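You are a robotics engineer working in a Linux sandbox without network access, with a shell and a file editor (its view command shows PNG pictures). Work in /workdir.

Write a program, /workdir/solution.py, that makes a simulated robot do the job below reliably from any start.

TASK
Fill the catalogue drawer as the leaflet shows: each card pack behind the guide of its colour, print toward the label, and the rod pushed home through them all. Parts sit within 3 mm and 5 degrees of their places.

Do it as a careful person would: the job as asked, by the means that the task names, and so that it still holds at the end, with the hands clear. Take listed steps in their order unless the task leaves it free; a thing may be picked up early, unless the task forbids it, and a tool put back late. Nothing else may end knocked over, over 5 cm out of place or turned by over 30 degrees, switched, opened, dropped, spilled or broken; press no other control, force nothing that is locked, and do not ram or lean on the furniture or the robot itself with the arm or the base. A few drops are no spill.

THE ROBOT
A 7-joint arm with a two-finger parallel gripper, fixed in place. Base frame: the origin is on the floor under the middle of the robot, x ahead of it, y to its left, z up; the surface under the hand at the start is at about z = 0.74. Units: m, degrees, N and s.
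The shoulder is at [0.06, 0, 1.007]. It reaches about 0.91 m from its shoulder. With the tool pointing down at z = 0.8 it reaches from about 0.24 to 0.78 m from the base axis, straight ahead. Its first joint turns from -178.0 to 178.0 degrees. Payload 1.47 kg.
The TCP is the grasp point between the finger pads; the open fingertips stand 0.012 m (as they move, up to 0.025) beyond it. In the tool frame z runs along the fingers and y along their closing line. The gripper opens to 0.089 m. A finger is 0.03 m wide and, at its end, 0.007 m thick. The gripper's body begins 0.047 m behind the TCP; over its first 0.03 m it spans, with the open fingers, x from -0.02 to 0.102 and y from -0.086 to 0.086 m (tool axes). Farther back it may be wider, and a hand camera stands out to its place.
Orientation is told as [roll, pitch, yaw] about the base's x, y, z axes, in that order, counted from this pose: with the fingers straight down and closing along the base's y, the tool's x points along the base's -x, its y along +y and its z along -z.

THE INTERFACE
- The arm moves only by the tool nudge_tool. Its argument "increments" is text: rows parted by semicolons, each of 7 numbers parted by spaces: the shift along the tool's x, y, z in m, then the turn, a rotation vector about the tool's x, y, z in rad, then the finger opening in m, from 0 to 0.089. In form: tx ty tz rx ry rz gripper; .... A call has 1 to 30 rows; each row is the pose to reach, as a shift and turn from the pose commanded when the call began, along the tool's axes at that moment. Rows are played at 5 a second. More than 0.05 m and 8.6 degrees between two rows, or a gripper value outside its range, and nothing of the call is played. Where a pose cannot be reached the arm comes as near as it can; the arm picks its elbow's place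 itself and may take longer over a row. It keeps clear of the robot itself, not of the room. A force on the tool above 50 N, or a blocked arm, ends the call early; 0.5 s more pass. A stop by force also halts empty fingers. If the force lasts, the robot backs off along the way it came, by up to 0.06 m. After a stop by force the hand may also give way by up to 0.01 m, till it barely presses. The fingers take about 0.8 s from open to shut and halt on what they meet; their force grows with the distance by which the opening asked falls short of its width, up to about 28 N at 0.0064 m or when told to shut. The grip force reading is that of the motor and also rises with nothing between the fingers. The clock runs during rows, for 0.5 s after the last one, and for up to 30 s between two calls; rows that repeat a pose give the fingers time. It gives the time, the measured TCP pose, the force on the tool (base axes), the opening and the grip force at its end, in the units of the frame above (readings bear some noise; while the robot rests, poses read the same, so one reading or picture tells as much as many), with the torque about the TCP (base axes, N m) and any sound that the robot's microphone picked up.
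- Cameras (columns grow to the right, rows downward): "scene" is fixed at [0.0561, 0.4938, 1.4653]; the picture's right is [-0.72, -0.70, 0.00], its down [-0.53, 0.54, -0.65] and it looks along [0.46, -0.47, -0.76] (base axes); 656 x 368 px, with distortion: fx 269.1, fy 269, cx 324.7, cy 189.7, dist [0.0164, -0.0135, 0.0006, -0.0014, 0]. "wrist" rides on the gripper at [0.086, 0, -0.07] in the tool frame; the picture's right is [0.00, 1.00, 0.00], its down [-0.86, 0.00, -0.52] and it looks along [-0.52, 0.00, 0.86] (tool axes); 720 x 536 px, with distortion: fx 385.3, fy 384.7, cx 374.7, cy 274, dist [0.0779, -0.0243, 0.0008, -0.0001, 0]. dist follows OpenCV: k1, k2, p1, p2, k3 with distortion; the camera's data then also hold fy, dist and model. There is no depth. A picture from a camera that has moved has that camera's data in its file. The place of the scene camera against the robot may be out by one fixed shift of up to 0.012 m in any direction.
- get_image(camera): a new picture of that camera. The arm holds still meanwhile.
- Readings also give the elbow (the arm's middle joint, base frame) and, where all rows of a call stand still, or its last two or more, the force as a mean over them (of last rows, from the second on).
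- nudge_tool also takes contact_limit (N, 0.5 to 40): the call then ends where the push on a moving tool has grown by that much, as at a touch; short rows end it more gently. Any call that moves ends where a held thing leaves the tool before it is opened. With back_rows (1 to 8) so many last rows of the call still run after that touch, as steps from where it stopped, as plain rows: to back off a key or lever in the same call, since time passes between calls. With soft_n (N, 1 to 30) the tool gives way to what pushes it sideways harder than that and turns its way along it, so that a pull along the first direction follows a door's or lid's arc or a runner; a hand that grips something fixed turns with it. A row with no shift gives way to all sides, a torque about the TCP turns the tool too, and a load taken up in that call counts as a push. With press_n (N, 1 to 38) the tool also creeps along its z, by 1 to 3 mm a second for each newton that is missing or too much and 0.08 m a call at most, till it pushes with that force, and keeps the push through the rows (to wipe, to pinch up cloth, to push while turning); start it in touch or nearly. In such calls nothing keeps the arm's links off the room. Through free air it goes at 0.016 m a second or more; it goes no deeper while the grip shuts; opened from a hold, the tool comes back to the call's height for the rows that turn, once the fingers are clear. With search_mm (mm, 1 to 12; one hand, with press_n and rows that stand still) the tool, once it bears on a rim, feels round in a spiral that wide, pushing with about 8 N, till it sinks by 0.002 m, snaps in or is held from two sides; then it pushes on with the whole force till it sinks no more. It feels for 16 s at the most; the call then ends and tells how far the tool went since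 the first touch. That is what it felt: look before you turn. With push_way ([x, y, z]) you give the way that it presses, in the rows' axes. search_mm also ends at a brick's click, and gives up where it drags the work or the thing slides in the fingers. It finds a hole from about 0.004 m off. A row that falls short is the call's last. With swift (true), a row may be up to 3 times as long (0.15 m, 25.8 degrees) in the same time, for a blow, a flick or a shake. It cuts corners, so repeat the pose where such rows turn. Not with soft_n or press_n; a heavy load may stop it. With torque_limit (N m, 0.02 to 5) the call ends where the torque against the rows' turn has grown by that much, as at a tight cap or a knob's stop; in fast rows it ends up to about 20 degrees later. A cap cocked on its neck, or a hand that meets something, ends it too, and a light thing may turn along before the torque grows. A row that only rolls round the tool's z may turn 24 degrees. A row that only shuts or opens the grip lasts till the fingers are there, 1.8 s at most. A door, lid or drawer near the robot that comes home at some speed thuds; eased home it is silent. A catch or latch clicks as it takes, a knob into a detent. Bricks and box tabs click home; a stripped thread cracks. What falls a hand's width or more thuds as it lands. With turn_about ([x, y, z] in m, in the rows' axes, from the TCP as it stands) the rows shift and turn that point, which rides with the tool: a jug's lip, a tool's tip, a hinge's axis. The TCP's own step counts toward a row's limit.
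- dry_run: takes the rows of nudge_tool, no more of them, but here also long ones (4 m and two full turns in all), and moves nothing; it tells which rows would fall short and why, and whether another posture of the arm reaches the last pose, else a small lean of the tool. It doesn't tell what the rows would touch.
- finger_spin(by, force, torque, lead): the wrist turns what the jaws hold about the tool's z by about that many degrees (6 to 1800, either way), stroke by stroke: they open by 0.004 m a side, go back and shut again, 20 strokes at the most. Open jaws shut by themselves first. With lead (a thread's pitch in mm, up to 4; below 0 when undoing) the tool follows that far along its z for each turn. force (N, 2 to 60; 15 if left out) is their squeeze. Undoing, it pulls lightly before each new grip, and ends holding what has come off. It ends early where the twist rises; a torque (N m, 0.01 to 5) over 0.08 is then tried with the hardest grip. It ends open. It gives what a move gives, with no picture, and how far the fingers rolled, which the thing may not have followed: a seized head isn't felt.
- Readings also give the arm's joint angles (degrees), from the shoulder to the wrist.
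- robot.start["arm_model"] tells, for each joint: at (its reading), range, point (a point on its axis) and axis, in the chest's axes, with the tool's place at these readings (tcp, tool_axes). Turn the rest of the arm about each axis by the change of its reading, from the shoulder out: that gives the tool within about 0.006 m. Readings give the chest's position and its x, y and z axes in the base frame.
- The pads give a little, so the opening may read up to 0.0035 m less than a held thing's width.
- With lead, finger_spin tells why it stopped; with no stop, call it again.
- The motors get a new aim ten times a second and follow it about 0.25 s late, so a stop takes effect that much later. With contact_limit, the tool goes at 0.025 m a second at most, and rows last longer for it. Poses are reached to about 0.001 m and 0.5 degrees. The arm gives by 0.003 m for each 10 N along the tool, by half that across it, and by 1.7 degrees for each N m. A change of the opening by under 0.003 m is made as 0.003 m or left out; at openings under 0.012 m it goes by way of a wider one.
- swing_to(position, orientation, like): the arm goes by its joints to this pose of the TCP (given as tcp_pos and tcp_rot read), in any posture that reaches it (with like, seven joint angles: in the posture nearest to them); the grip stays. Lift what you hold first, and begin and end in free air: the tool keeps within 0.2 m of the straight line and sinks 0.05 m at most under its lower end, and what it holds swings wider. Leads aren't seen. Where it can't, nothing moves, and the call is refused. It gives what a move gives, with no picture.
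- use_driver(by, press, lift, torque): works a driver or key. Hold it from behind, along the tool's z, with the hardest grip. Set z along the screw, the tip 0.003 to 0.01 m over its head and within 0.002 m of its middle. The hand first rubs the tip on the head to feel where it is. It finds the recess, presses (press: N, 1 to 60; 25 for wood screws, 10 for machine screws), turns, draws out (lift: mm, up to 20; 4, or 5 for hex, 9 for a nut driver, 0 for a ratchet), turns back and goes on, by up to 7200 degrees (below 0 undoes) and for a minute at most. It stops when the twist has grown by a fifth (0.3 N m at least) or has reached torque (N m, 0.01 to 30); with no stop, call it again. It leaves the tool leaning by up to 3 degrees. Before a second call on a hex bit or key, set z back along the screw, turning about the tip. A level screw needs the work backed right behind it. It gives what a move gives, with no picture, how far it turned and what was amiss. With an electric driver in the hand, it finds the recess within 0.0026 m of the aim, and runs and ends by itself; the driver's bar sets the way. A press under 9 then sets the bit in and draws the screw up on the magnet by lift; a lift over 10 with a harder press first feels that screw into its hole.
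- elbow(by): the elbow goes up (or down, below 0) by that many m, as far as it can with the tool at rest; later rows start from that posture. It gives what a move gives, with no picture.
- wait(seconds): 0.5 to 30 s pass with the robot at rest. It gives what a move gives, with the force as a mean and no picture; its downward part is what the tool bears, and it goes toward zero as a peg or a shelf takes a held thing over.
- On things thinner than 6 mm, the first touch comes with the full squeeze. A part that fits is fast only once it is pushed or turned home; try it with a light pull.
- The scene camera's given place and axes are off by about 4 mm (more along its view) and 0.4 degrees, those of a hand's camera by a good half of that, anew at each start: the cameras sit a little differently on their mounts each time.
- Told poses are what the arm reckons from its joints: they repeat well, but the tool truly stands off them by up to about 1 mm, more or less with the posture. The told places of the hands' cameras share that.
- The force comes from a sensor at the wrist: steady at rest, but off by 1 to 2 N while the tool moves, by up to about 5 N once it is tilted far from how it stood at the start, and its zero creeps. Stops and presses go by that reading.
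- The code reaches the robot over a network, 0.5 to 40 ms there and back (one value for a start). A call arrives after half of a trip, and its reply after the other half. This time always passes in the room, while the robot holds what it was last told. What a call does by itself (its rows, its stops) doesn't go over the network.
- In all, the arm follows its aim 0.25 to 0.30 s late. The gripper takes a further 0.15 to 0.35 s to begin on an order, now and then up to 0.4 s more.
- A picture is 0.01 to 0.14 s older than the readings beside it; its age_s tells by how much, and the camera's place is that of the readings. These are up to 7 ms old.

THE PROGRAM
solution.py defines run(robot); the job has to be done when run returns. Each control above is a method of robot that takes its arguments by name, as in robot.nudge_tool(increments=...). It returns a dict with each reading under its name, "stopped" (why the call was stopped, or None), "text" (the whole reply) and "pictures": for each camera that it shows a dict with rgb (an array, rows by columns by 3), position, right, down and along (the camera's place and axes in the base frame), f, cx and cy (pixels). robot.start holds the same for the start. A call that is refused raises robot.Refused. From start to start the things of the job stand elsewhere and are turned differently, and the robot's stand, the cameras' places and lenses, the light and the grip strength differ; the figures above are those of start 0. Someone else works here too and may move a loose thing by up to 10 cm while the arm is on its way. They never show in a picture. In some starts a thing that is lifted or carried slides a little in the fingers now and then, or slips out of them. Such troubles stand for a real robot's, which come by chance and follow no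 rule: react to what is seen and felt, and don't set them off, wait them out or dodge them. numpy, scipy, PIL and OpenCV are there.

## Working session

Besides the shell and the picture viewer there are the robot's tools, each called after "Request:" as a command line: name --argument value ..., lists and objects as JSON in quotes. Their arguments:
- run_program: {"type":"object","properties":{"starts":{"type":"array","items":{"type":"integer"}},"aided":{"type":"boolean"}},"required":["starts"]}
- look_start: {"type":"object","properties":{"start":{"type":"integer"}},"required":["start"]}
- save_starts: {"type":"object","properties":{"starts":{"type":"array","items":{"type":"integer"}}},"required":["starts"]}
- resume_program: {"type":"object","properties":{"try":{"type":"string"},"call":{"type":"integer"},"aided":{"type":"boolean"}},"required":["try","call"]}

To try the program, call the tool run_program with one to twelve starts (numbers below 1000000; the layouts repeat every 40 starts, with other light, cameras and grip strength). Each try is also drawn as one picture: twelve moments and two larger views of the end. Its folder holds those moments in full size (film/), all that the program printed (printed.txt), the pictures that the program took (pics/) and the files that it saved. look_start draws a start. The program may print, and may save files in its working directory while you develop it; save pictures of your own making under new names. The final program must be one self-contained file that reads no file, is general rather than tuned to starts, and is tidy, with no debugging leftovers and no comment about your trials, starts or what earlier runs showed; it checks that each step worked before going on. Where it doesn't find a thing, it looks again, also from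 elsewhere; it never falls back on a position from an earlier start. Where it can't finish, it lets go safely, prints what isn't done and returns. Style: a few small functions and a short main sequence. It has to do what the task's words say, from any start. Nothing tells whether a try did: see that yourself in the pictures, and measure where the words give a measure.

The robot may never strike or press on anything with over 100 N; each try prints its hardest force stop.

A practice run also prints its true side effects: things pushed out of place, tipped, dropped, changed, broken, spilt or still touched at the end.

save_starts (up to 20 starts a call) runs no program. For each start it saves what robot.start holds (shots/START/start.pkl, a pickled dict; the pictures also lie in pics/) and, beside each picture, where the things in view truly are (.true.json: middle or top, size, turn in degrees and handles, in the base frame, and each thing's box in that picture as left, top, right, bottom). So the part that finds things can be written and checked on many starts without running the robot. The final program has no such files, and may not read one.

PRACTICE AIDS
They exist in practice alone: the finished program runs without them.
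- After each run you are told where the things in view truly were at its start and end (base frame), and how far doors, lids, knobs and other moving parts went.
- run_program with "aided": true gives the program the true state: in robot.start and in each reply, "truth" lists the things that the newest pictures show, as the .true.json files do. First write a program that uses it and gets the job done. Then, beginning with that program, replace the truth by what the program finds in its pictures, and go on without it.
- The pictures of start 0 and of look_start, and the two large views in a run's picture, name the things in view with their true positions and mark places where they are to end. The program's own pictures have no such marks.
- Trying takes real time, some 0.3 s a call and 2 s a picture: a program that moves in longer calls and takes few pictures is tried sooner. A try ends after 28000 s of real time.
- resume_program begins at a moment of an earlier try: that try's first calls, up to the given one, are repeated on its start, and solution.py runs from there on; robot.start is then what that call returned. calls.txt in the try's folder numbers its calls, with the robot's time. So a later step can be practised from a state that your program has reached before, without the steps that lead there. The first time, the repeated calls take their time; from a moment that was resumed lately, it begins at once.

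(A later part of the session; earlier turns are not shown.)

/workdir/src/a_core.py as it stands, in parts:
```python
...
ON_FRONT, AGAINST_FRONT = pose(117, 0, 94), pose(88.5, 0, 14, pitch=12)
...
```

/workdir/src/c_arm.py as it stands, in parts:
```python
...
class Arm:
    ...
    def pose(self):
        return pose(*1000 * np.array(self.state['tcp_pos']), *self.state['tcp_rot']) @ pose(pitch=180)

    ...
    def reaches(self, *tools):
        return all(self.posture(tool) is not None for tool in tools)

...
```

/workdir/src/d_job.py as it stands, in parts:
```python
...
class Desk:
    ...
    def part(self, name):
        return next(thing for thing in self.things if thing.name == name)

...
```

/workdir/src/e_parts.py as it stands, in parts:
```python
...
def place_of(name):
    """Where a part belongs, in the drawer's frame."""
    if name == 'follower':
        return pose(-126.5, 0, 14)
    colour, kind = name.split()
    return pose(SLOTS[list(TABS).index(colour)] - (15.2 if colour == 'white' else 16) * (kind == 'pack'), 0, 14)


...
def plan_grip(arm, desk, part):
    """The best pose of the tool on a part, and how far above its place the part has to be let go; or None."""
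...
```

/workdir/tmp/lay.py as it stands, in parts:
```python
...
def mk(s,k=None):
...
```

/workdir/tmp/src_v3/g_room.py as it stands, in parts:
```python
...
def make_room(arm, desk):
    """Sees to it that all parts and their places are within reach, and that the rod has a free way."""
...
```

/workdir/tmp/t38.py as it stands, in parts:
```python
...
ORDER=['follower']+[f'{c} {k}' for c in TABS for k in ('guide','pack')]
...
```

```bash
cd /workdir/tmp && cat > t46.py <<'E'
from t38 import *
for s in range(int(sys.argv[1]),40,2):
    arm,desk=mk(s); make_room(arm,desk); bad=[]
    for n in ORDER:
        p=desk.part(n); g,l=plan_grip(arm,desk,p); up=50 if 'guide' in n else 35
        ok=[y for y in (0,35,-35) if arm.reaches(desk.drawer.pose@pose(0,y,up)@ON_FRONT@g)]
        if 0 not in ok: bad.append(n[:3]+n.split()[-1][0]+('+' if ok else '!'))
        p.carrier,p.place=desk.drawer,place_of(n)
    if bad: print(s,round(np.hypot(*(desk.drawer.pose@ON_FRONT)[:2,3])),*bad,flush=True)
E
(OMP_NUM_THREADS=1 timeout 500 python t46.py 0 > l0.txt 2>&1 &  OMP_NUM_THREADS=1 timeout 500 python t46.py 1 > l1.txt 2>&1; wait); cat l0.txt l1.txt; cd ..; grep -h -A3 "pack grip" runs/03[234]*/log.txt | grep " hand" | awk '{print int($2*10)}' | sort -n | uniq -c | tr '\n' ';'; grep -n "hand 0\.6" runs/034_start96/log.txt runs/034_start118/log.txt | head; ls runs/034_start96/pics | wc -l; cat tmp/data.py | head -20
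```

```text
18 592 folf! whig! purp! orag! blup!
      2 5;     10 6;      8 7;     23 8;     34 9;     35 10;runs/034_start96/log.txt:155:   hand 0.67 [ 0.7 -0.4 -0.1] [ 0.2 -0.   0. ]
runs/034_start96/log.txt:163:   hand 0.68 [ 0.5  0.5 -0.3] [ 0.7  0.  -0.1]
runs/034_start118/log.txt:37:   hand 0.67 [ 0.4 -0.   0. ] [-0.  0. -0.]
runs/034_start118/log.txt:43:   hand 0.68 [-0.3  0.  -0. ] [-0.  0. -0.]
runs/034_start118/log.txt:58:   hand 0.66 [ 0.8 -0.1  0.4] [ 0.3  0.  -0.1]
runs/034_start118/log.txt:143:   hand 0.65 [ 0.  0. -0.] [ 0.  0. -0.]
174
import glob,json,cv2,numpy as np
def pic(f):
    j=json.load(open(f[:-3]+'json')); j['rgb']=cv2.imread(f)[:,:,::-1].copy(); return j
def pics(run): return [pic(f) for f in sorted(glob.glob(f'/workdir/runs/{run}/pics/*_wrist.png'))]
def truth(s): return json.load(open(f'/workdir/shots/{s}/pics/000_scene.true.json'))['things']
NAMES=['drawer']+[k+' '+c for c in ['red','green','yellow','blue','orange','purple','white'] for k in ('guide','pack')]+['follower']
S12=[3,4,7,8,11,13,16,18,26,29,37,38]
def proj(j,X):
    R=np.array([j['right'],j['down'],j['along']]); K=np.array([[j['f'],0,j['cx']],[0,j['fy'],j['cy']],[0,0,1]])
    return cv2.projectPoints((np.array(X,float).reshape(-1,3)-j['position'])@R.T,np.zeros(3),np.zeros(3),K,np.array(j['dist'],float))[0][:,0]
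```

```bash
cd /workdir/src && wc -l *.py && cat build.py && ls ../runs | tail -15
```

```text
  299 a_core.py
  132 b_find.py
   12 build.py
  157 c_arm.py
  132 d_job.py
  237 e_parts.py
  135 f_rod.py
   96 g_room.py
  258 h_lost.py
   40 m_main.py
 1498 total
import sys,re
final='final' in sys.argv
extra=[a for a in sys.argv[1:] if a.endswith('.py')]
out=''
import glob
for f in sorted(glob.glob('/workdir/src/[a-y]_*.py'))+extra:
    s=open(f).read()
    s=re.sub(r'^from [a-z]_\w+ import \*\n','',s,flags=re.M)
    out+=s.strip('\n')+'\n\n\n'
if final: out=''.join(l for l in out.splitlines(True) if not l.rstrip().endswith('# dbg'))
out=re.sub(r'\n{4,}','\n\n\n',out).rstrip('\n')+'\n'
open('/workdir/solution.py','w').write(out); compile(out,'solution','exec'); print(len(out.splitlines()),'lines')
032_start122
032_start158
032_start31
033_start16
033_start20
033_start3
033_start4
033_start7
033_start8
034_start106
034_start118
034_start126
034_start69
034_start7
034_start96
```

```bash
cd /workdir/src && cat a_core.py b_find.py
```

```text
import contextlib
import itertools

import cv2
import numpy as np
from scipy import fft
from scipy.optimize import linear_sum_assignment
from scipy.spatial.transform import Rotation

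# Lengths are in mm and angles in degrees. A box is (x0, x1, y0, y1, z0, z1) in its thing's frame.
TABLE = 740.0
SLOTS = -90 + 32 * np.arange(7)
DRAWER = [(-144.5, -134, -73.5, 73.5, 0, 66), (-134, 108, 67.5, 73.5, 0, 66), (-134, 108, -73.5, -67.5, 0, 66),
          (108, 126, -78, 78, 0, 94), (-134, 108, -67.5, 67.5, 0, 14),
          *((x - 1.3, x + 1.3, y - 0.15, y + 0.15, 18, 54) for x in SLOTS for y in (-63.3, 63.3))]
RIBS_AND_PULL = [(-134, 108, 63.5, 67.5, 14, 64), (-134, 108, -67.5, -63.5, 14, 64), (126, 145, -3, 3, 43, 58)]
CONTENTS = [(-134, 108, -67, 67, 14, 108)]
PACK = [(-12, 12, -62.5, 62.5, 0, 75)]
FOLLOWER = [(-7, 7, -62.5, 62.5, 0, 78)]
GUIDE = [(-1, 1, -67, 67, 0, 75)]
PACK_STAND = [(-108, 108, -72, 72, 0, 18)]
GUIDE_STAND = [(-126, 126, -75.5, 75.5, 0, 26)]
ROD = [(-272, 0, -2.4, 2.4, -0.3, 0.3), (0, 20, -9, 9, -0.3, 0.3)]
REST = [(-228, -9, -20, 20, 0, 6), (-228, -216, -20, 20, 6, 29), (-21, -9, -20, 20, 6, 29)]
LEAFLET = [(-210, 210, 12 * i, 170, 20 * i, 20 * i + 27) for i in range(13)]

# The leaflet's order, from the back of the drawer to its label, with the place of each guide's tab.
TABS = {'white': -42, 'purple': 42, 'orange': 0, 'blue': -42, 'yellow': 42, 'green': 0, 'red': -42}
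# The red, green and blue of each part, up to the light's strength and cast.
PACKS = {'white pack': (95, 94, 92), 'purple pack': (80, 71, 85), 'orange pack': (96, 80, 61),
         'blue pack': (72, 79, 89), 'yellow pack': (95, 90, 64), 'green pack': (74, 84, 71),
         'red pack': (91, 65, 60), 'follower': (66, 51, 45)}
GUIDES = {'white guide': (73, 68, 64), 'purple guide': (52, 43, 57), 'orange guide': (75, 55, 35),
          'blue guide': (39, 45, 59), 'yellow guide': (81, 72, 37), 'green guide': (39, 52, 39),
          'red guide': (64, 39, 37)}
LIT_GUIDES = {'white guide': (88, 84, 80), 'purple guide': (60, 47, 68), 'orange guide': (90, 64, 40),
              'blue guide': (42, 55, 78), 'yellow guide': (87, 78, 37), 'green guide': (56, 74, 56),
              'red guide': (82, 47, 44)}
ON_TABLE = (5, 5, 0, 0, 0, 3)
CARRY, SWING = 185, 245
CAMERA = (86, 0, -70, -31.1, 0, 90)
CELL = 4.0
GRID = np.stack(np.meshgrid(np.arange(-300, 1140, CELL), np.arange(-960, 960, CELL)), -1)


# ---------------------------------------------------------------- geometry

def pose(x=0.0, y=0.0, z=0.0, roll=0.0, pitch=0.0, yaw=0.0):
    matrix = np.eye(4)
    matrix[:3, :3] = Rotation.from_euler('xyz', [roll, pitch, yaw], degrees=True).as_matrix()
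    matrix[:3, 3] = x, y, z
    return matrix


ON_FRONT, AGAINST_FRONT = pose(117, 0, 94), pose(88.5, 0, 14, pitch=12)


def inv(matrix):
    return np.linalg.inv(matrix)


def apply(matrix, points):
    return np.asarray(points, float) @ matrix[:3, :3].T + matrix[:3, 3]


def yaw_of(matrix):
    return np.degrees(np.arctan2(matrix[1, 0], matrix[0, 0]))


def wrap(angle):
    return (angle + 180) % 360 - 180


def azimuth(matrix):
    return np.degrees(np.arctan2(matrix[1, 3], matrix[0, 3]))


def angles_of(matrix):
    return Rotation.from_matrix(matrix[:3, :3]).as_euler('xyz', degrees=True)


def apart(first, second):
    return np.linalg.norm((first - second)[:3, 3])


def lattice(xs, ys, zs):
    return np.stack(np.meshgrid(xs, ys, zs, indexing='ij'), -1).astype(float)


def cloud(xs, ys, zs):
    return lattice(xs, ys, zs).reshape(-1, 3)


def inside(boxes, points):
    boxes, points = np.asarray(boxes, float), points[..., None, :]
    return ((points > boxes[:, ::2]) & (points < boxes[:, 1::2])).all(-1).any(-1)


def lowest(boxes, frame):
    return frame[2, 3] + (np.reshape(boxes, (-1, 3, 2)) * frame[2, :3, None]).min(2).sum(1).min()


def ranges(boxes, eye, rays):
    """After how many of its lengths each ray from the eye enters one of the boxes."""
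    boxes, rays = np.asarray(boxes, float), rays[..., None, :] + 1e-9
    low, high = (boxes[:, ::2] + 0.05 - eye) / rays, (boxes[:, 1::2] - 0.05 - eye) / rays
    enter, leave = np.minimum(low, high).max(-1), np.maximum(low, high).min(-1)
    return np.where((enter < leave) & (leave > 0), enter, np.inf).min(-1)


def outline(boxes, step=3.0):
    """Points along the outer edges of a body made of boxes, and the direction of the edge at each."""
    points, directions = [], []
    for box in np.reshape(boxes, (-1, 3, 2)).astype(float):
        for a, b, c in ((0, 1, 2), (1, 2, 0), (2, 0, 1)):
            count = int((box[a, 1] - box[a, 0]) / step)
            edge = np.zeros((2, 2, count, 3))
            edge[..., a] = np.linspace(*box[a], 2 * count + 1)[1::2]
            edge[..., b], edge[..., c] = box[b][:, None, None], box[c][:, None]
            edge, axes = edge.reshape(-1, 3), np.eye(3)
            filled = sum(inside(boxes, edge + 0.2 * (i * axes[b] + j * axes[c])) for i in (-1, 1) for j in (-1, 1))
            points.append(edge[filled == 1])
            directions.append(np.tile(axes[a], (len(points[-1]), 1)))
    return np.vstack(points), np.vstack(directions)


class Thing:
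    """A rigid thing: its boxes, and its pose on the table or on the thing that carries it."""

    def __init__(self, name, boxes, place, carrier=None, faint=()):
        self.name, self.boxes, self.place, self.carrier, self.faint = name, boxes, place, carrier, faint
        self.colour, self.misses, self.fumbles = None, 0, 0

    @property
    def solid(self):
        return [*self.boxes, *self.faint]

    @property
    def pose(self):
        return self.place if self.carrier is None else self.carrier.pose @ self.place

    @property
    def size(self):
        return np.ptp(np.reshape(self.boxes[0], (3, 2)), axis=1)

    def move_to(self, target):
        self.place = target if self.carrier is None else inv(self.carrier.pose) @ target

    def hand_over(self, carrier):
        where, self.carrier = self.pose, carrier
        self.move_to(where)

    def load(self, things):
        return [thing for thing in things if thing.carrier is self]

    def meets(self, boxes, frame, margin):
        """Tells whether boxes at a pose come within a margin of the thing: whether no axis parts them."""
        own, other = (np.reshape(body, (-1, 3, 2)) for body in (self.solid, boxes))
        frame = inv(self.pose) @ frame
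        sides = frame[:3, :3].T
        axes = np.vstack([np.eye(3), sides, np.cross(np.eye(3)[:, None], sides).reshape(9, 3)]).T
        gaps = np.abs((apply(frame, other.mean(2)) - own.mean(2)[:, None]) @ axes)
        spans = (np.ptp(own, axis=2) @ np.abs(axes))[:, None] + np.ptp(other, axis=2) @ np.abs(sides @ axes)
        return (gaps <= spans / 2 + margin * np.linalg.norm(axes, axis=0) + 1e-6).all(2).any()

    def edges(self, things):
        """The outline of the thing and of what it carries."""
        pieces = [(np.eye(4), *outline(self.boxes))] + [(t.place, *outline(t.boxes)) for t in self.load(things)]
        return (np.vstack([apply(place, points) for place, points, _ in pieces]),
                np.vstack([directions @ place[:3, :3].T for place, _, directions in pieces]))


# ---------------------------------------------------------------- vision

class View:
    """A picture of the wrist camera. The mount is the camera's error on the hand, shared by all views."""

    def __init__(self, picture, mount, opening=89.0):
        self.rgb = cv2.GaussianBlur(np.sqrt(picture['rgb'].astype(np.float32) / 255), (0, 0), 0.8)
        self.told = np.eye(4)
        self.told[:3] = np.column_stack([picture['right'], picture['down'], picture['along'],
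                                         1000 * np.array(picture['position'])])
        self.lens, self.mount = picture, mount
        self.free = np.zeros(self.rgb.shape[:2], np.uint8)
        self.free[4:-4, 4:-4] = 1
        for side in (-1, 1):
            inner, outer = side * (opening / 2 - 3), side * (opening / 2 + 14)
            corners = [(x, y, z) for x in (-18, 18) for y, z in
                       ((inner, 28 - 0.0018 * opening ** 2), (outer, 28 - 0.0018 * opening ** 2),
                        (inner, -35), (outer + side * 22, -35))]
            pixels = self.pixels(apply(inv(pose(*CAMERA)), corners))
            cv2.fillConvexPoly(self.free, cv2.convexHull(pixels.astype(np.int32)), 0)

    @property
    def pose(self):
        return self.told @ pose(*self.mount)

    def pixels(self, local):
        k1, k2, p1, p2, _ = self.lens['dist']
        x, y = (np.clip(local[..., i] / np.maximum(local[..., 2], 1), -1.5, 1.5) for i in (0, 1))
        r = x * x + y * y
        radial = 1 + k1 * r + k2 * r * r
        return np.stack([(x * radial + 2 * p1 * x * y + p2 * (r + 2 * x * x)) * self.lens['f'] + self.lens['cx'],
                         (y * radial + 2 * p2 * x * y + p1 * (r + 2 * y * y)) * self.lens['fy'] + self.lens['cy']], -1)

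    def project(self, points):
        return self.pixels(apply(inv(self.pose), points))

    def sample(self, pixels, image=None):
        image = self.rgb if image is None else image
        grid = np.float32(pixels if pixels.ndim == 3 else pixels[None])
        values = cv2.remap(image, grid[..., 0], grid[..., 1], cv2.INTER_LINEAR)
        return values if pixels.ndim == 3 else values[0]

    def sees(self, points, things):
        seen = self.sample(self.project(points), self.free) > 0
        for thing in things:
            back = inv(thing.pose)
            eye = apply(back, self.pose[:3, 3])
            seen[seen] = ranges(thing.solid, eye, apply(back, points[seen]) - eye) > 1
        return seen


def match_edges(view, points, directions, reach):
    """For points on expected edges: the pixel of the nearby edge in the picture, the normal, and its strength."""
    pixels = view.project(points)
    along = view.project(points + directions) - pixels
    along /= np.linalg.norm(along, axis=1, keepdims=True) + 1e-9
    normal = along[:, ::-1] * [1, -1]
    offsets = np.arange(-reach - 1, reach + 1.1, 0.5)
    line = pixels[:, None] + offsets[:, None] * normal[:, None]
    profile = sum(view.sample(line + shift * along[:, None]) for shift in (-2, -1, 0, 1, 2)) / 5
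    slope = np.linalg.norm(profile[:, 2:] - profile[:, :-2], axis=2)
    before, middle, after = slope[:, :-2], slope[:, 1:-1], slope[:, 2:]
    peaks = np.where((middle >= before) & (middle > after), middle, 0)
    best = np.arange(len(points)), np.argmax(np.sqrt(peaks) / (1 + (offsets[2:-2] / reach) ** 2), axis=1)
    between = 0.25 * (before - after)[best] / np.minimum((before - 2 * middle + after)[best], -1e-6)
    found = pixels + (offsets[2:-2][best[1]] + np.clip(between, -0.25, 0.25))[:, None] * normal
    return found, normal, peaks[best]


def fit(thing, views, things, freedom, reaches=(6, 4, 3, 2, 2), calibrate=False):
    """Moves a thing, with what it carries, until its edges lie on those in the views.

    freedom is how far each of its six coordinates may be off. Returns the share of edges that were found."""
    start, mount = thing.pose, views[0].mount
    points, directions = thing.edges(things)
    spread = np.r_[freedom, np.array([3, 3, 3, 0.3, 0.3, 0.3]) * calibrate]
    free, state, mount_before = np.flatnonzero(spread), np.zeros(12), mount.copy()

    def errors(values):
        frame, camera = start @ pose(*values[:6]), pose(*(mount_before + values[6:]))
        return np.concatenate([((view.pixels(apply(inv(view.told @ camera) @ frame, p)) - found) * normal).sum(1)
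                               for view, p, found, normal, _ in matches])

    for reach in reaches:
        matches, lengthwise, frame = [], [], thing.pose
        for view in views:
            seen = view.sees(apply(frame, points), things)
            if seen.any():
                matches.append((view, points[seen], *match_edges(
                    view, apply(frame, points[seen]), directions[seen] @ frame[:3, :3].T, reach)))
                lengthwise.append(np.abs(directions[seen, 0]) > 0.5)
        if sum(len(match[1]) for match in matches) < 20:
            return 0.0
        strength = np.concatenate([match[4] for match in matches])
        for _ in range(3):
            error = errors(state)
            jacobian = np.column_stack([(errors(state + 0.01 * np.eye(12)[i]) - error) / 0.01 for i in free])
            weight = 0.2 * np.minimum(strength / 0.04, 1) ** 2 / (1 + (error / (0.3 * reach)) ** 2) ** 2
            state[free] -= np.linalg.solve(jacobian.T @ (weight[:, None] * jacobian) + np.diag(spread[free] ** -2.0),
                                           jacobian.T @ (weight * error) + state[free] / spread[free] ** 2)
        thing.move_to(start @ pose(*state[:6]))
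        mount[:] = mount_before + state[6:]
    good, lengthwise = (np.abs(errors(state)) < 1.2) & (strength > 0.012), np.concatenate(lengthwise)
    share = min((good[group].sum() + 10 * good.mean()) / (group.sum() + 10) for group in (lengthwise, ~lengthwise))
    return share * min(len(good) / 30, 1)


def best_fit(thing, views, things, freedom=ON_TABLE, shifts=((0,), (0, 5), (0, -5), (5,), (-5,)), **options):
    """The best of several fits, each begun with another shift, as edges that lie close together can be mixed up."""
    mount = views[0].mount
    start, mount_before, fits = thing.place, mount.copy(), []
    for shift in shifts:
        thing.place, mount[:] = start @ pose(*shift), mount_before
        fits.append((fit(thing, views, things, freedom, **options), thing.place, mount.copy()))
        if fits[-1][0] > 0.85:
            break
    quality, thing.place, mount[:] = max(fits, key=lambda result: result[0] + 0.03 * (result is fits[0]))
    return quality
np.set_printoptions(precision=1, suppress=True, linewidth=200)  # dbg
LOG = []  # dbg
def log(*a): print(*a, file=open('log.txt', 'a' if LOG else 'w')); LOG.append(0)  # dbg
SNAPS = []  # dbg
def snap(tag, arm, desk):  # dbg
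    import pickle  # dbg
    SNAPS.append((tag, arm.count, arm.mount.copy(), arm.pose, arm.aim, arm.width, [(t.name, t.boxes, t.pose, 'hand' if t.carrier is arm else t.carrier and desk.things.index(t.carrier), t.faint) for t in desk.things]))  # dbg
    pickle.dump(SNAPS, open('snaps.pkl', 'wb'))  # dbg
    pickle.dump({t.name: t.colour for t in desk.things}, open('colours.pkl', 'wb'))  # dbg
from a_core import *


def edge_field(view, pixels):
    """The strength and direction of edges, as complex numbers with twice the angle of the edge's normal."""
    image = view.sample(pixels, cv2.GaussianBlur(view.rgb, (0, 0), 1))
    slope = (cv2.Sobel(image, -1, 1, 0) + 1j * cv2.Sobel(image, -1, 0, 1)) / 8
    field = (slope ** 2).sum(-1)
    return field / (np.abs(field) + 0.025 ** 2)


def whiteness(view, pixels):
    darkest = view.rgb.min(2)
    return np.clip(5 * (view.sample(pixels, darkest) / np.median(darkest) - 1.1), 0, 1)


def top_view(views, height, feature):
    """A feature of the pictures, laid on the level plane at a height and averaged over the views."""
    total, count = 0, 0.5
    points = np.dstack([GRID, np.full(GRID.shape[:2], TABLE + height)])
    for view in views:
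        pixels = view.project(points)
        seen = cv2.erode(view.sample(pixels, view.free), np.ones((3, 3)))
        total, count = total + seen * feature(view, pixels), count + seen
    return total / count


def best_place(layers, allowed, yaws=range(0, 360, 3)):
    """The pose on the table at which the layers, each (map, points, weights, order of the angle), agree best."""
    best, place = -np.inf, None
    spectra = [fft.fft2(np.complex64(layer[0])) for layer in layers]
    for yaw in yaws:
        product = 0
        for spectrum, (_, points, weights, order) in zip(spectra, layers):
            kernel = np.zeros(allowed.shape, np.complex64)
            columns, rows = np.rint(apply(pose(yaw=yaw), points)[:, :2] / CELL).astype(int).T
            np.add.at(kernel, (rows, columns), weights * np.exp(1j * order * np.radians(yaw)))
            product = product + spectrum * fft.fft2(kernel).conj()
        score = np.where(allowed, fft.ifft2(product).real, -np.inf)
        peak = np.unravel_index(np.argmax(score), score.shape)
        if score[peak] > best:
            best, place = score[peak], pose(*GRID[peak], TABLE, yaw=yaw)
    return place


def search(thing, views, things, *where):
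    """Finds a thing, with what it carries, by its level edges."""
    points, directions = thing.edges(things)
    heights = np.where(np.abs(directions[:, 2]) < 0.5, 4 * np.round(points[:, 2] / 4), 0)
    levels = [heights == h for h in np.unique(heights) if h > 7 and np.sum(heights == h) > 40]
    weights = -(directions[:, 0] + 1j * directions[:, 1]) ** 2 / np.sum(levels)
    layers = [(top_view(views, points[on, 2].mean(), edge_field), points[on], weights[on], 2) for on in levels]
    thing.move_to(best_place(layers, *where))
    fit(thing, views, things, ON_TABLE, reaches=(8, 6, 4))
    return best_fit(thing, views, things)


def near(place, radius):
    return np.linalg.norm(GRID - place[:2, 3], axis=2) < radius


def find_leaflet(views, allowed):
    points = cloud(range(-228, 229, 4), range(-16, 32, 4), 0)
    paper = (np.abs(points[:, 0]) < 210) & (points[:, 1] >= 0)
    weights = np.where(paper, 1 / paper.sum(), -1 / (~paper).sum())
    return best_place([(top_view(views, 10, whiteness), points, weights, 0)], allowed)


def colour_of(part, views, things):
    box = part.boxes[0]
    across, heights = ((-1.2, 1.2), (64, 68, 72)) if box[1] < 2 else ((-3, 0, 3), box[5] + 0.1)
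    points = apply(part.pose, cloud(across, range(-56, 57, 8), heights))
    samples = [view.sample(view.project(points))[view.sees(points, things)] for view in views]
    return np.median(np.vstack([np.ones(3), *samples]), axis=0)


def print_contrast(pack, side, views, things):
    """How strongly a title stands out on one face of a pack, in each view that shows the face well."""
    patch = lattice(12.2 * side, side * np.arange(-54, -10), np.arange(53, 74))[0]
    points, contrasts = apply(pack.pose, patch), []
    for view in views:
        eye = apply(inv(pack.pose), view.pose[:3, 3]) - (0, 0, 60)
        if side * eye[0] > 0.3 * np.linalg.norm(eye) and view.sees(points.reshape(-1, 3), things).all():
            face = view.sample(view.project(points)).mean(2)
            ink = (face[:, :4].max(1) + face[:, -4:].max(1)) / 2 - face[:, 6:-6].mean(1)
            contrasts.append(ink.mean() / face.mean())
    return contrasts


def name_parts(parts, views, things, palette):
    """Gives each part the name and shape that go with its colour. Returns the worst colour error."""
    colours = [colour_of(part, views, things) for part in parts]
    ratios = np.log(colours)[:, None] - np.log(list(palette.values()))
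    ratios -= ratios.mean((0, 1))
    errors = np.linalg.norm(ratios - 0.7 * ratios.mean(2, keepdims=True), axis=2)
    rows, columns = linear_sum_assignment(errors)
    for part, colour, column in zip(parts, colours, columns):
        part.name, part.colour = list(palette)[column], colour
        if part.name == 'follower':
            part.boxes = FOLLOWER
    return errors[rows, columns].max()


def turn_round(parts):
    for part in parts:
        part.place = part.place @ pose(yaw=180)


def face_packs(stand, views, things):
    """Turns the parts of a pack stand so that their x axes point out of the printed faces."""
    packs = [part for part in stand.load(things) if part.name != 'follower']
    front, back = (np.median([c for pack in packs for c in print_contrast(pack, side, views, things)] or [0.02])
                   for side in (1, -1))
    log('print', round(front, 3), round(back, 3))  # dbg
    if back > front:
        turn_round(stand.load(things))


def tab_shows(guide, turn, views, things):
    """The share of a tab's upper edge that the views show, with the guide turned by so much."""
    rim = Thing('tab', [(*guide.boxes[1][:4], 93.5, 94)], guide.pose @ pose(yaw=turn))
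    return fit(rim, views, [thing for thing in things if thing is not guide], (1, 0, 0, 0, 0, 0), (3, 2))


def face_guides(stand, views, things):
    """Adds the tabs, and turns the guides so that their tabs are on the sides that the leaflet shows."""
    guides = stand.load(things)
    for guide in guides:
        middle = TABS[guide.name.split()[0]]
        guide.boxes = GUIDE + [(-1, 1, middle - 22.5, middle + 22.5, 75, 94)]
    if sum(tab_shows(guide, 180, views, []) - tab_shows(guide, 0, views, []) for guide in guides) > 0:
        turn_round(guides)
```

```bash
cd /workdir/src && cat c_arm.py d_job.py
```

```text
from b_find import *


# ---------------------------------------------------------------- the arm

class Failed(Exception):
    """A step that didn't work."""


class Dropped(Failed):
    """What the fingers held has left them."""


def fingertips(x, y, z, heading, lean):
    """The tool's pose with the fingertips at a point, the camera toward the heading, and the fingers leaning that way."""
    return pose(x, y, z, 0, 180 + lean, 180 + heading) @ pose(z=-25)


def heading_of(tool):
    """The tool's heading, counted so that the last joint stays within its range."""
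    return azimuth(tool) + wrap(np.degrees(np.arctan2(tool[0, 1], -tool[1, 1])) - azimuth(tool))


def between(start, end, step):
    """Poses along the straight way from one pose of the tool to another."""
    first, last = heading_of(start), heading_of(end)
    rest = [Rotation.from_matrix((pose(yaw=-h) @ p)[:3, :3]) for h, p in ((first, start), (last, end))]
    turn, shift = (rest[1] * rest[0].inv()).as_rotvec(), (end - start)[:3, 3]
    count = int(max(np.linalg.norm(shift) / step, (abs(last - first) + np.degrees(np.linalg.norm(turn))) / 8)) + 1
    path = []
    for share in np.arange(1, count + 1) / count:
        path.append(pose(*start[:3, 3] + share * shift, yaw=first + share * (last - first)))
        path[-1][:3, :3] = path[-1][:3, :3] @ (Rotation.from_rotvec(share * turn) * rest[0]).as_matrix()
    return path


def raised(tool, height):
    """The same pose, lifted until the fingertips are at least that high over the table."""
    return pose(z=max(TABLE + height - apply(tool, (0, 0, 25))[2], 0)) @ tool


def backed(tool, distance):
    """The same pose, drawn back upward in the plane between the fingers."""
    up = (0, 0, 1) - tool[2, 1] * tool[:3, 1]
    return pose(*distance * up / np.linalg.norm(up)) @ tool


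class Arm:
    def __init__(self, robot):
        self.robot, self.state, self.mount = robot, robot.start, np.zeros(6)
        self.aim, self.opening, self.held = self.pose, 89.0, 0.0
        self.model = {key: np.array(value, float) for key, value in robot.start['arm_model'].items()}

    @property
    def pose(self):
        return pose(*1000 * np.array(self.state['tcp_pos']), *self.state['tcp_rot']) @ pose(pitch=180)

    @property
    def width(self):
        return 1000 * self.state['width']

    def forward(self, angles):
        """The tool's place and axes at these joint angles, and a point and the axis of each joint."""
        turns = Rotation.from_rotvec(self.model['axis'] * (angles - self.model['at'])[:, None], degrees=True)
        turn, shift, points, axes = np.eye(3), np.array(self.state['chest position']), [], []
        for joint, point, axis in zip(turns.as_matrix(), self.model['point'], self.model['axis']):
            points.append(turn @ point + shift)
            axes.append(turn @ axis)
            turn, shift = turn @ joint, shift + turn @ (point - joint @ point)
        return turn @ self.model['tcp'] + shift, turn @ self.model['tool_axes'].T, np.array(points), np.array(axes)

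    def posture(self, tool):
        """Joint angles for a pose of the tool, with the elbow up and a little reach to spare; None if there are none."""
        goal = apply(pose(yaw=azimuth(tool)), (8, 0, 0)) + tool[:3, 3]
        angles = np.array([azimuth(tool), 10, 0, 110, 0, 70, azimuth(tool) - heading_of(tool)])
        for _ in range(30):
            place, turn, points, axes = self.forward(angles)
            error = np.r_[goal / 1000 - place, 0.3 * Rotation.from_matrix(tool[:3, :3] @ turn.T).as_rotvec()]
            if np.linalg.norm(error) < 0.001:
                return angles
            jacobian = np.vstack([np.cross(axes, place - points).T, 0.3 * axes.T]) * (1, 1, 0, 1, 1, 1, 1)
            change = np.degrees(jacobian.T @ np.linalg.solve(jacobian @ jacobian.T + 1e-4 * np.eye(6), error))
            angles = np.clip(angles + change * min(1, 25 / np.abs(change).max()), *(self.model['range'] + (7, -7)).T)
        return None

    def reaches(self, *tools):
        return all(self.posture(tool) is not None for tool in tools)

    def play(self, path, **options):
        """Follows a list of poses. Returns False if the arm was stopped or fell short."""
        for first in range(0, len(path), 30):
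            steps = [inv(self.aim) @ tool for tool in path[first:first + 30]]
            rows = [(*step[:3, 3] / 1000, *Rotation.from_matrix(step[:3, :3]).as_rotvec(), self.opening / 1000)
                    for step in steps]
            self.state = self.robot.nudge_tool(
                increments=';'.join(' '.join(f'{value:.6f}' for value in row) for row in rows), **options)
            self.aim = self.aim @ steps[-1]
            if self.held and self.width < (self.held + self.opening) / 2:
                log('DROPPED', str(self.state['stopped'])[:18], self.pose[:3, 3], self.state['time_s'], self.state['text'].splitlines()[-2][:14])  # dbg
                self.aim, self.held = self.pose, 0.0
                raise Dropped('a part slipped out of the fingers')
            if self.state['stopped'] or apart(self.aim, self.pose) > 8:
                log('  stop', str(self.state['stopped'])[11:34], (self.aim - self.pose)[:3, 3], self.state['force'])  # dbg
                self.aim = self.pose
                return False
        return True

    def move(self, *goals, step=40, **options):
        legs = zip((self.aim,) + goals, goals)
        return self.play([tool for start, end in legs for tool in between(start, end, step)], **options)

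    def travel(self, goal, height=CARRY):
        """Goes to a pose in free air by way of a safe height, and brings the elbow up again if it has strayed."""
        above = raised(goal, height)
        arrived = self.move(raised(self.aim, height), above)
        like = self.posture(above)
        if like is not None and (not arrived or abs(self.state['joint angles'][2]) > 20):
            log('  swing', arrived, self.state['joint angles'], like)  # dbg
            with contextlib.suppress(self.robot.Refused):
                self.state = self.robot.swing_to(position=(above[:3, 3] / 1000).tolist(), like=like.tolist(),
                                                 orientation=angles_of(above @ pose(pitch=180)).tolist())
                self.aim = above
        if not self.move(goal):
            raise Failed('the arm could not get there')
        drift = (self.pose - self.aim)[:3, 3]
        if np.linalg.norm(drift) > 1.2:
            self.aim = pose(*0.7 * drift) @ self.aim

    def grip(self, opening):
        self.opening, self.held = opening, 0.0
        self.play([self.aim] * 3)
        self.held = self.width if self.width > opening + 1 else 0.0

    def take(self, thing, grip, width):
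        """Shuts the fingers at a grip on a thing, lightly if on its edges. Tells whether they hold its width."""
        self.grip(width - 3 if width > 70 else 0)
        log('   gripped', round(self.width, 1), self.state['gripper_force'], self.state['force'])  # dbg
        if not self.held or abs(self.width - width) > 1.5 + width / 30:
            return False
        error = inv(self.pose) @ thing.pose @ grip
        thing.carrier, thing.place = self, pose(error[0, 3], 0, error[2, 3], pitch=angles_of(error)[1]) @ inv(grip)
        return True

    def picture(self):
        self.count = getattr(self, 'count', 0) + 1  # dbg
        return View(self.robot.get_image(camera='wrist')['pictures']['wrist'], self.mount, self.width)

    def look(self, point, heading=None, distance=330, slant=0):
        """Takes a picture of a point from above, or at a slant from the side of the heading."""
        heading = azimuth(pose(*point)) if heading is None else heading
        for lean in sorted((28, 20, 10, 0, 40, 50), key=lambda lean: abs(24 - slant - lean)):
            camera = pose(*point, 0, 180 + lean, 180 + heading) @ pose(0, 0, 0, *CAMERA[3:]) @ pose(z=-distance)
            if self.reaches(camera @ inv(pose(*CAMERA))):
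                self.opening = self.opening if self.held else 89.0
                self.travel(camera @ inv(pose(*CAMERA)), SWING)
                return [self.picture()]
        return []
from c_arm import *

# The hand's body in the tool's frame, and the lengths of a finger with its thickness there.
HAND = [(-20, 20, -70, 70, -77, -47), (20, 104, -45, 45, -90, -47), (-48, 48, -48, 48, -295, -100)]
FINGER = {(8, 25): 7, (-22, 8): 14, (-32, -22): 17.5, (-42, -32): 24.5, (-64, -42): 42}


def shortening(opening):
    """How much the fingers draw back as they open."""
    return np.interp(opening, (40, 60, 75, 89), (0, 3.6, 7.7, 13))


def clear(tool, opening, things, but=None):
    """Tells whether the hand is clear of the table and the things at this pose."""
    fingers = [(-15, 15, *sorted((side * opening / 2, side * (opening / 2 + thickness))), *length - shortening(opening))
               for side in (-1, 1) for length, thickness in FINGER.items()]
    close = [thing for thing in things if apart(thing.pose, tool) < 450]
    return lowest(HAND, tool) > TABLE + 10 and lowest(fingers, tool) > TABLE and not any(
        thing is not but and thing.meets(fingers, tool, 1.5) or thing.meets(HAND, tool, 5) for thing in close)


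# ---------------------------------------------------------------- finding things

class Desk:
    """What is known about the things on the table."""

    def __init__(self):
        self.drawer = Thing('drawer', DRAWER, pose(), faint=RIBS_AND_PULL)
        self.rest = Thing('rod rest', REST, pose())
        self.rod = Thing('rod', ROD, pose(z=32), self.rest)
        self.leaflet = Thing('leaflet', LEAFLET, pose())
        self.stands, self.things = [], [self.drawer, self.rest, self.rod]
        for name, base, part, count, pitch in [('guide stand', GUIDE_STAND, GUIDE, 7, 36)] + \
                2 * [('pack stand', PACK_STAND, PACK, 4, 56)]:
            stand = Thing(name, base, pose())
            self.stands.append(stand)
            self.things += [stand] + [Thing('part', part, pose(pitch * (slot - (count - 1) / 2), 0, 6), stand)
                                      for slot in range(count)]

    def part(self, name):
        return next(thing for thing in self.things if thing.name == name)

    def without(self, part):
        return [thing for thing in self.things if thing is not part]


def sweep(arm, azimuths, radius):
    if azimuth(arm.pose) > np.mean(azimuths):
        azimuths = azimuths[::-1]
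    return [view for angle in azimuths
            for view in arm.look(apply(pose(yaw=angle), (radius, 0, TABLE)), distance=520)]


def close_views(arm, thing):
    """Pictures of a thing from both its ends, and for the drawer with the hand turned both ways."""
    if thing.name == 'rod rest':
        return arm.look(apply(thing.pose, (-120, 0, 30)))
    views = []
    for side in (-1, 1):
        point = apply(thing.pose, (side * {'pack stand': 110, 'guide stand': 70}.get(thing.name, 0), 0, 60))
        views += arm.look(point, azimuth(thing.pose) + side * 65 * (thing.name == 'drawer'), distance=300)
    return views


def survey(arm, views):
    """Finds everything in the views and in closer ones. Returns None if something isn't found."""
    desk, free = Desk(), np.ones(GRID.shape[:2], bool)
    for thing in [desk.drawer, *desk.stands, desk.rest]:
        family = [thing] + thing.load(desk.things)
        search(thing, views, family, free & near(desk.drawer.pose, 450) if thing is desk.rest else free)
        close = close_views(arm, thing)
        views += close
        search(thing, views, family, free & near(thing.pose, 150 if thing is not desk.rest else 300))
        best_fit(thing, views, family, reaches=(8, 6, 4, 3, 2, 2), calibrate=thing is desk.drawer)
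        quality = best_fit(thing, close, family) if close else 0
        log(thing.name, round(quality, 2), thing.pose[:2, 3], round(yaw_of(thing.pose), 1), arm.mount)  # dbg
        if quality < 0.4:
            return None
        free &= ~near(thing.pose, 100)
    guide_stand, *pack_stands = desk.stands
    worst = max(name_parts(guide_stand.load(desk.things), views, desk.things, GUIDES),
                name_parts([p for stand in pack_stands for p in stand.load(desk.things)], views, desk.things, PACKS))
    log('colours', worst, [t.name for t in desk.things if t.carrier])  # dbg
    if worst > 0.25:
        return None
    face_guides(guide_stand, views, desk.things)
    for stand in pack_stands:
        face_packs(stand, views, desk.things)
    desk.leaflet.move_to(find_leaflet(views, near(desk.drawer.pose, 380)))
    log('leaflet', desk.leaflet.pose[:2, 3], yaw_of(desk.leaflet.pose))  # dbg
    desk.things.append(desk.leaflet)
    return desk


def find_everything(arm):
    views = [arm.picture()]
    arm.travel(fingertips(*arm.pose[:2, 3], TABLE + 330, azimuth(arm.pose), 0), height=330)
    arm.robot.elbow(by=0.2)
    for azimuths, radius in (((-50, -25, 0, 25, 50), 600), ((-85, -62, -37, -12, 12, 37, 62, 85), 680),
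                             ((-75, -50, -25, 0, 25, 50, 75), 520)):
        views += sweep(arm, azimuths, radius)
        desk = survey(arm, views)
        if desk:
            return desk
        views = []
    raise Failed('the things of the job were not found')


def stands_still(arm, desk, thing, view):
    """Fits a thing on the table to a new picture. If it has been moved, finds it anew and returns False."""
    before = thing.pose
    quality = best_fit(thing, [view], desk.things)
    log('  ', thing.name, round(quality, 2), (inv(before) @ thing.pose)[:2, 3], round(yaw_of(inv(before) @ thing.pose), 1))  # dbg
    if quality > 0.48 and apart(before, thing.pose) < 4:
        return True
    thing.move_to(before)
    find_again(arm, desk, thing)
    return apart(before, thing.pose) < 2 and abs(yaw_of(inv(before) @ thing.pose)) < 1


def find_again(arm, desk, thing):
    """Looks for a thing round the place where it stood, if need be from several sides."""
    before, views = thing.pose, []
    for x, y in ((0, 0), (-90, -60), (90, -60), (0, 90)):
        views += arm.look(apply(before, (x, y, 60)), distance=360)
        quality = search(thing, views, desk.things, near(before, 150), yaw_of(before) + np.arange(-60, 61, 3)) \
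            if views else 0
        log('AGAIN', thing.name, round(quality, 2), (inv(before) @ thing.pose)[:2, 3], round(yaw_of(inv(before) @ thing.pose), 1))  # dbg
        snap('again', arm, desk)  # dbg
        if quality > 0.6 - 0.05 * len(views):
            return
    raise Failed(f'the {thing.name} was not found again')
```

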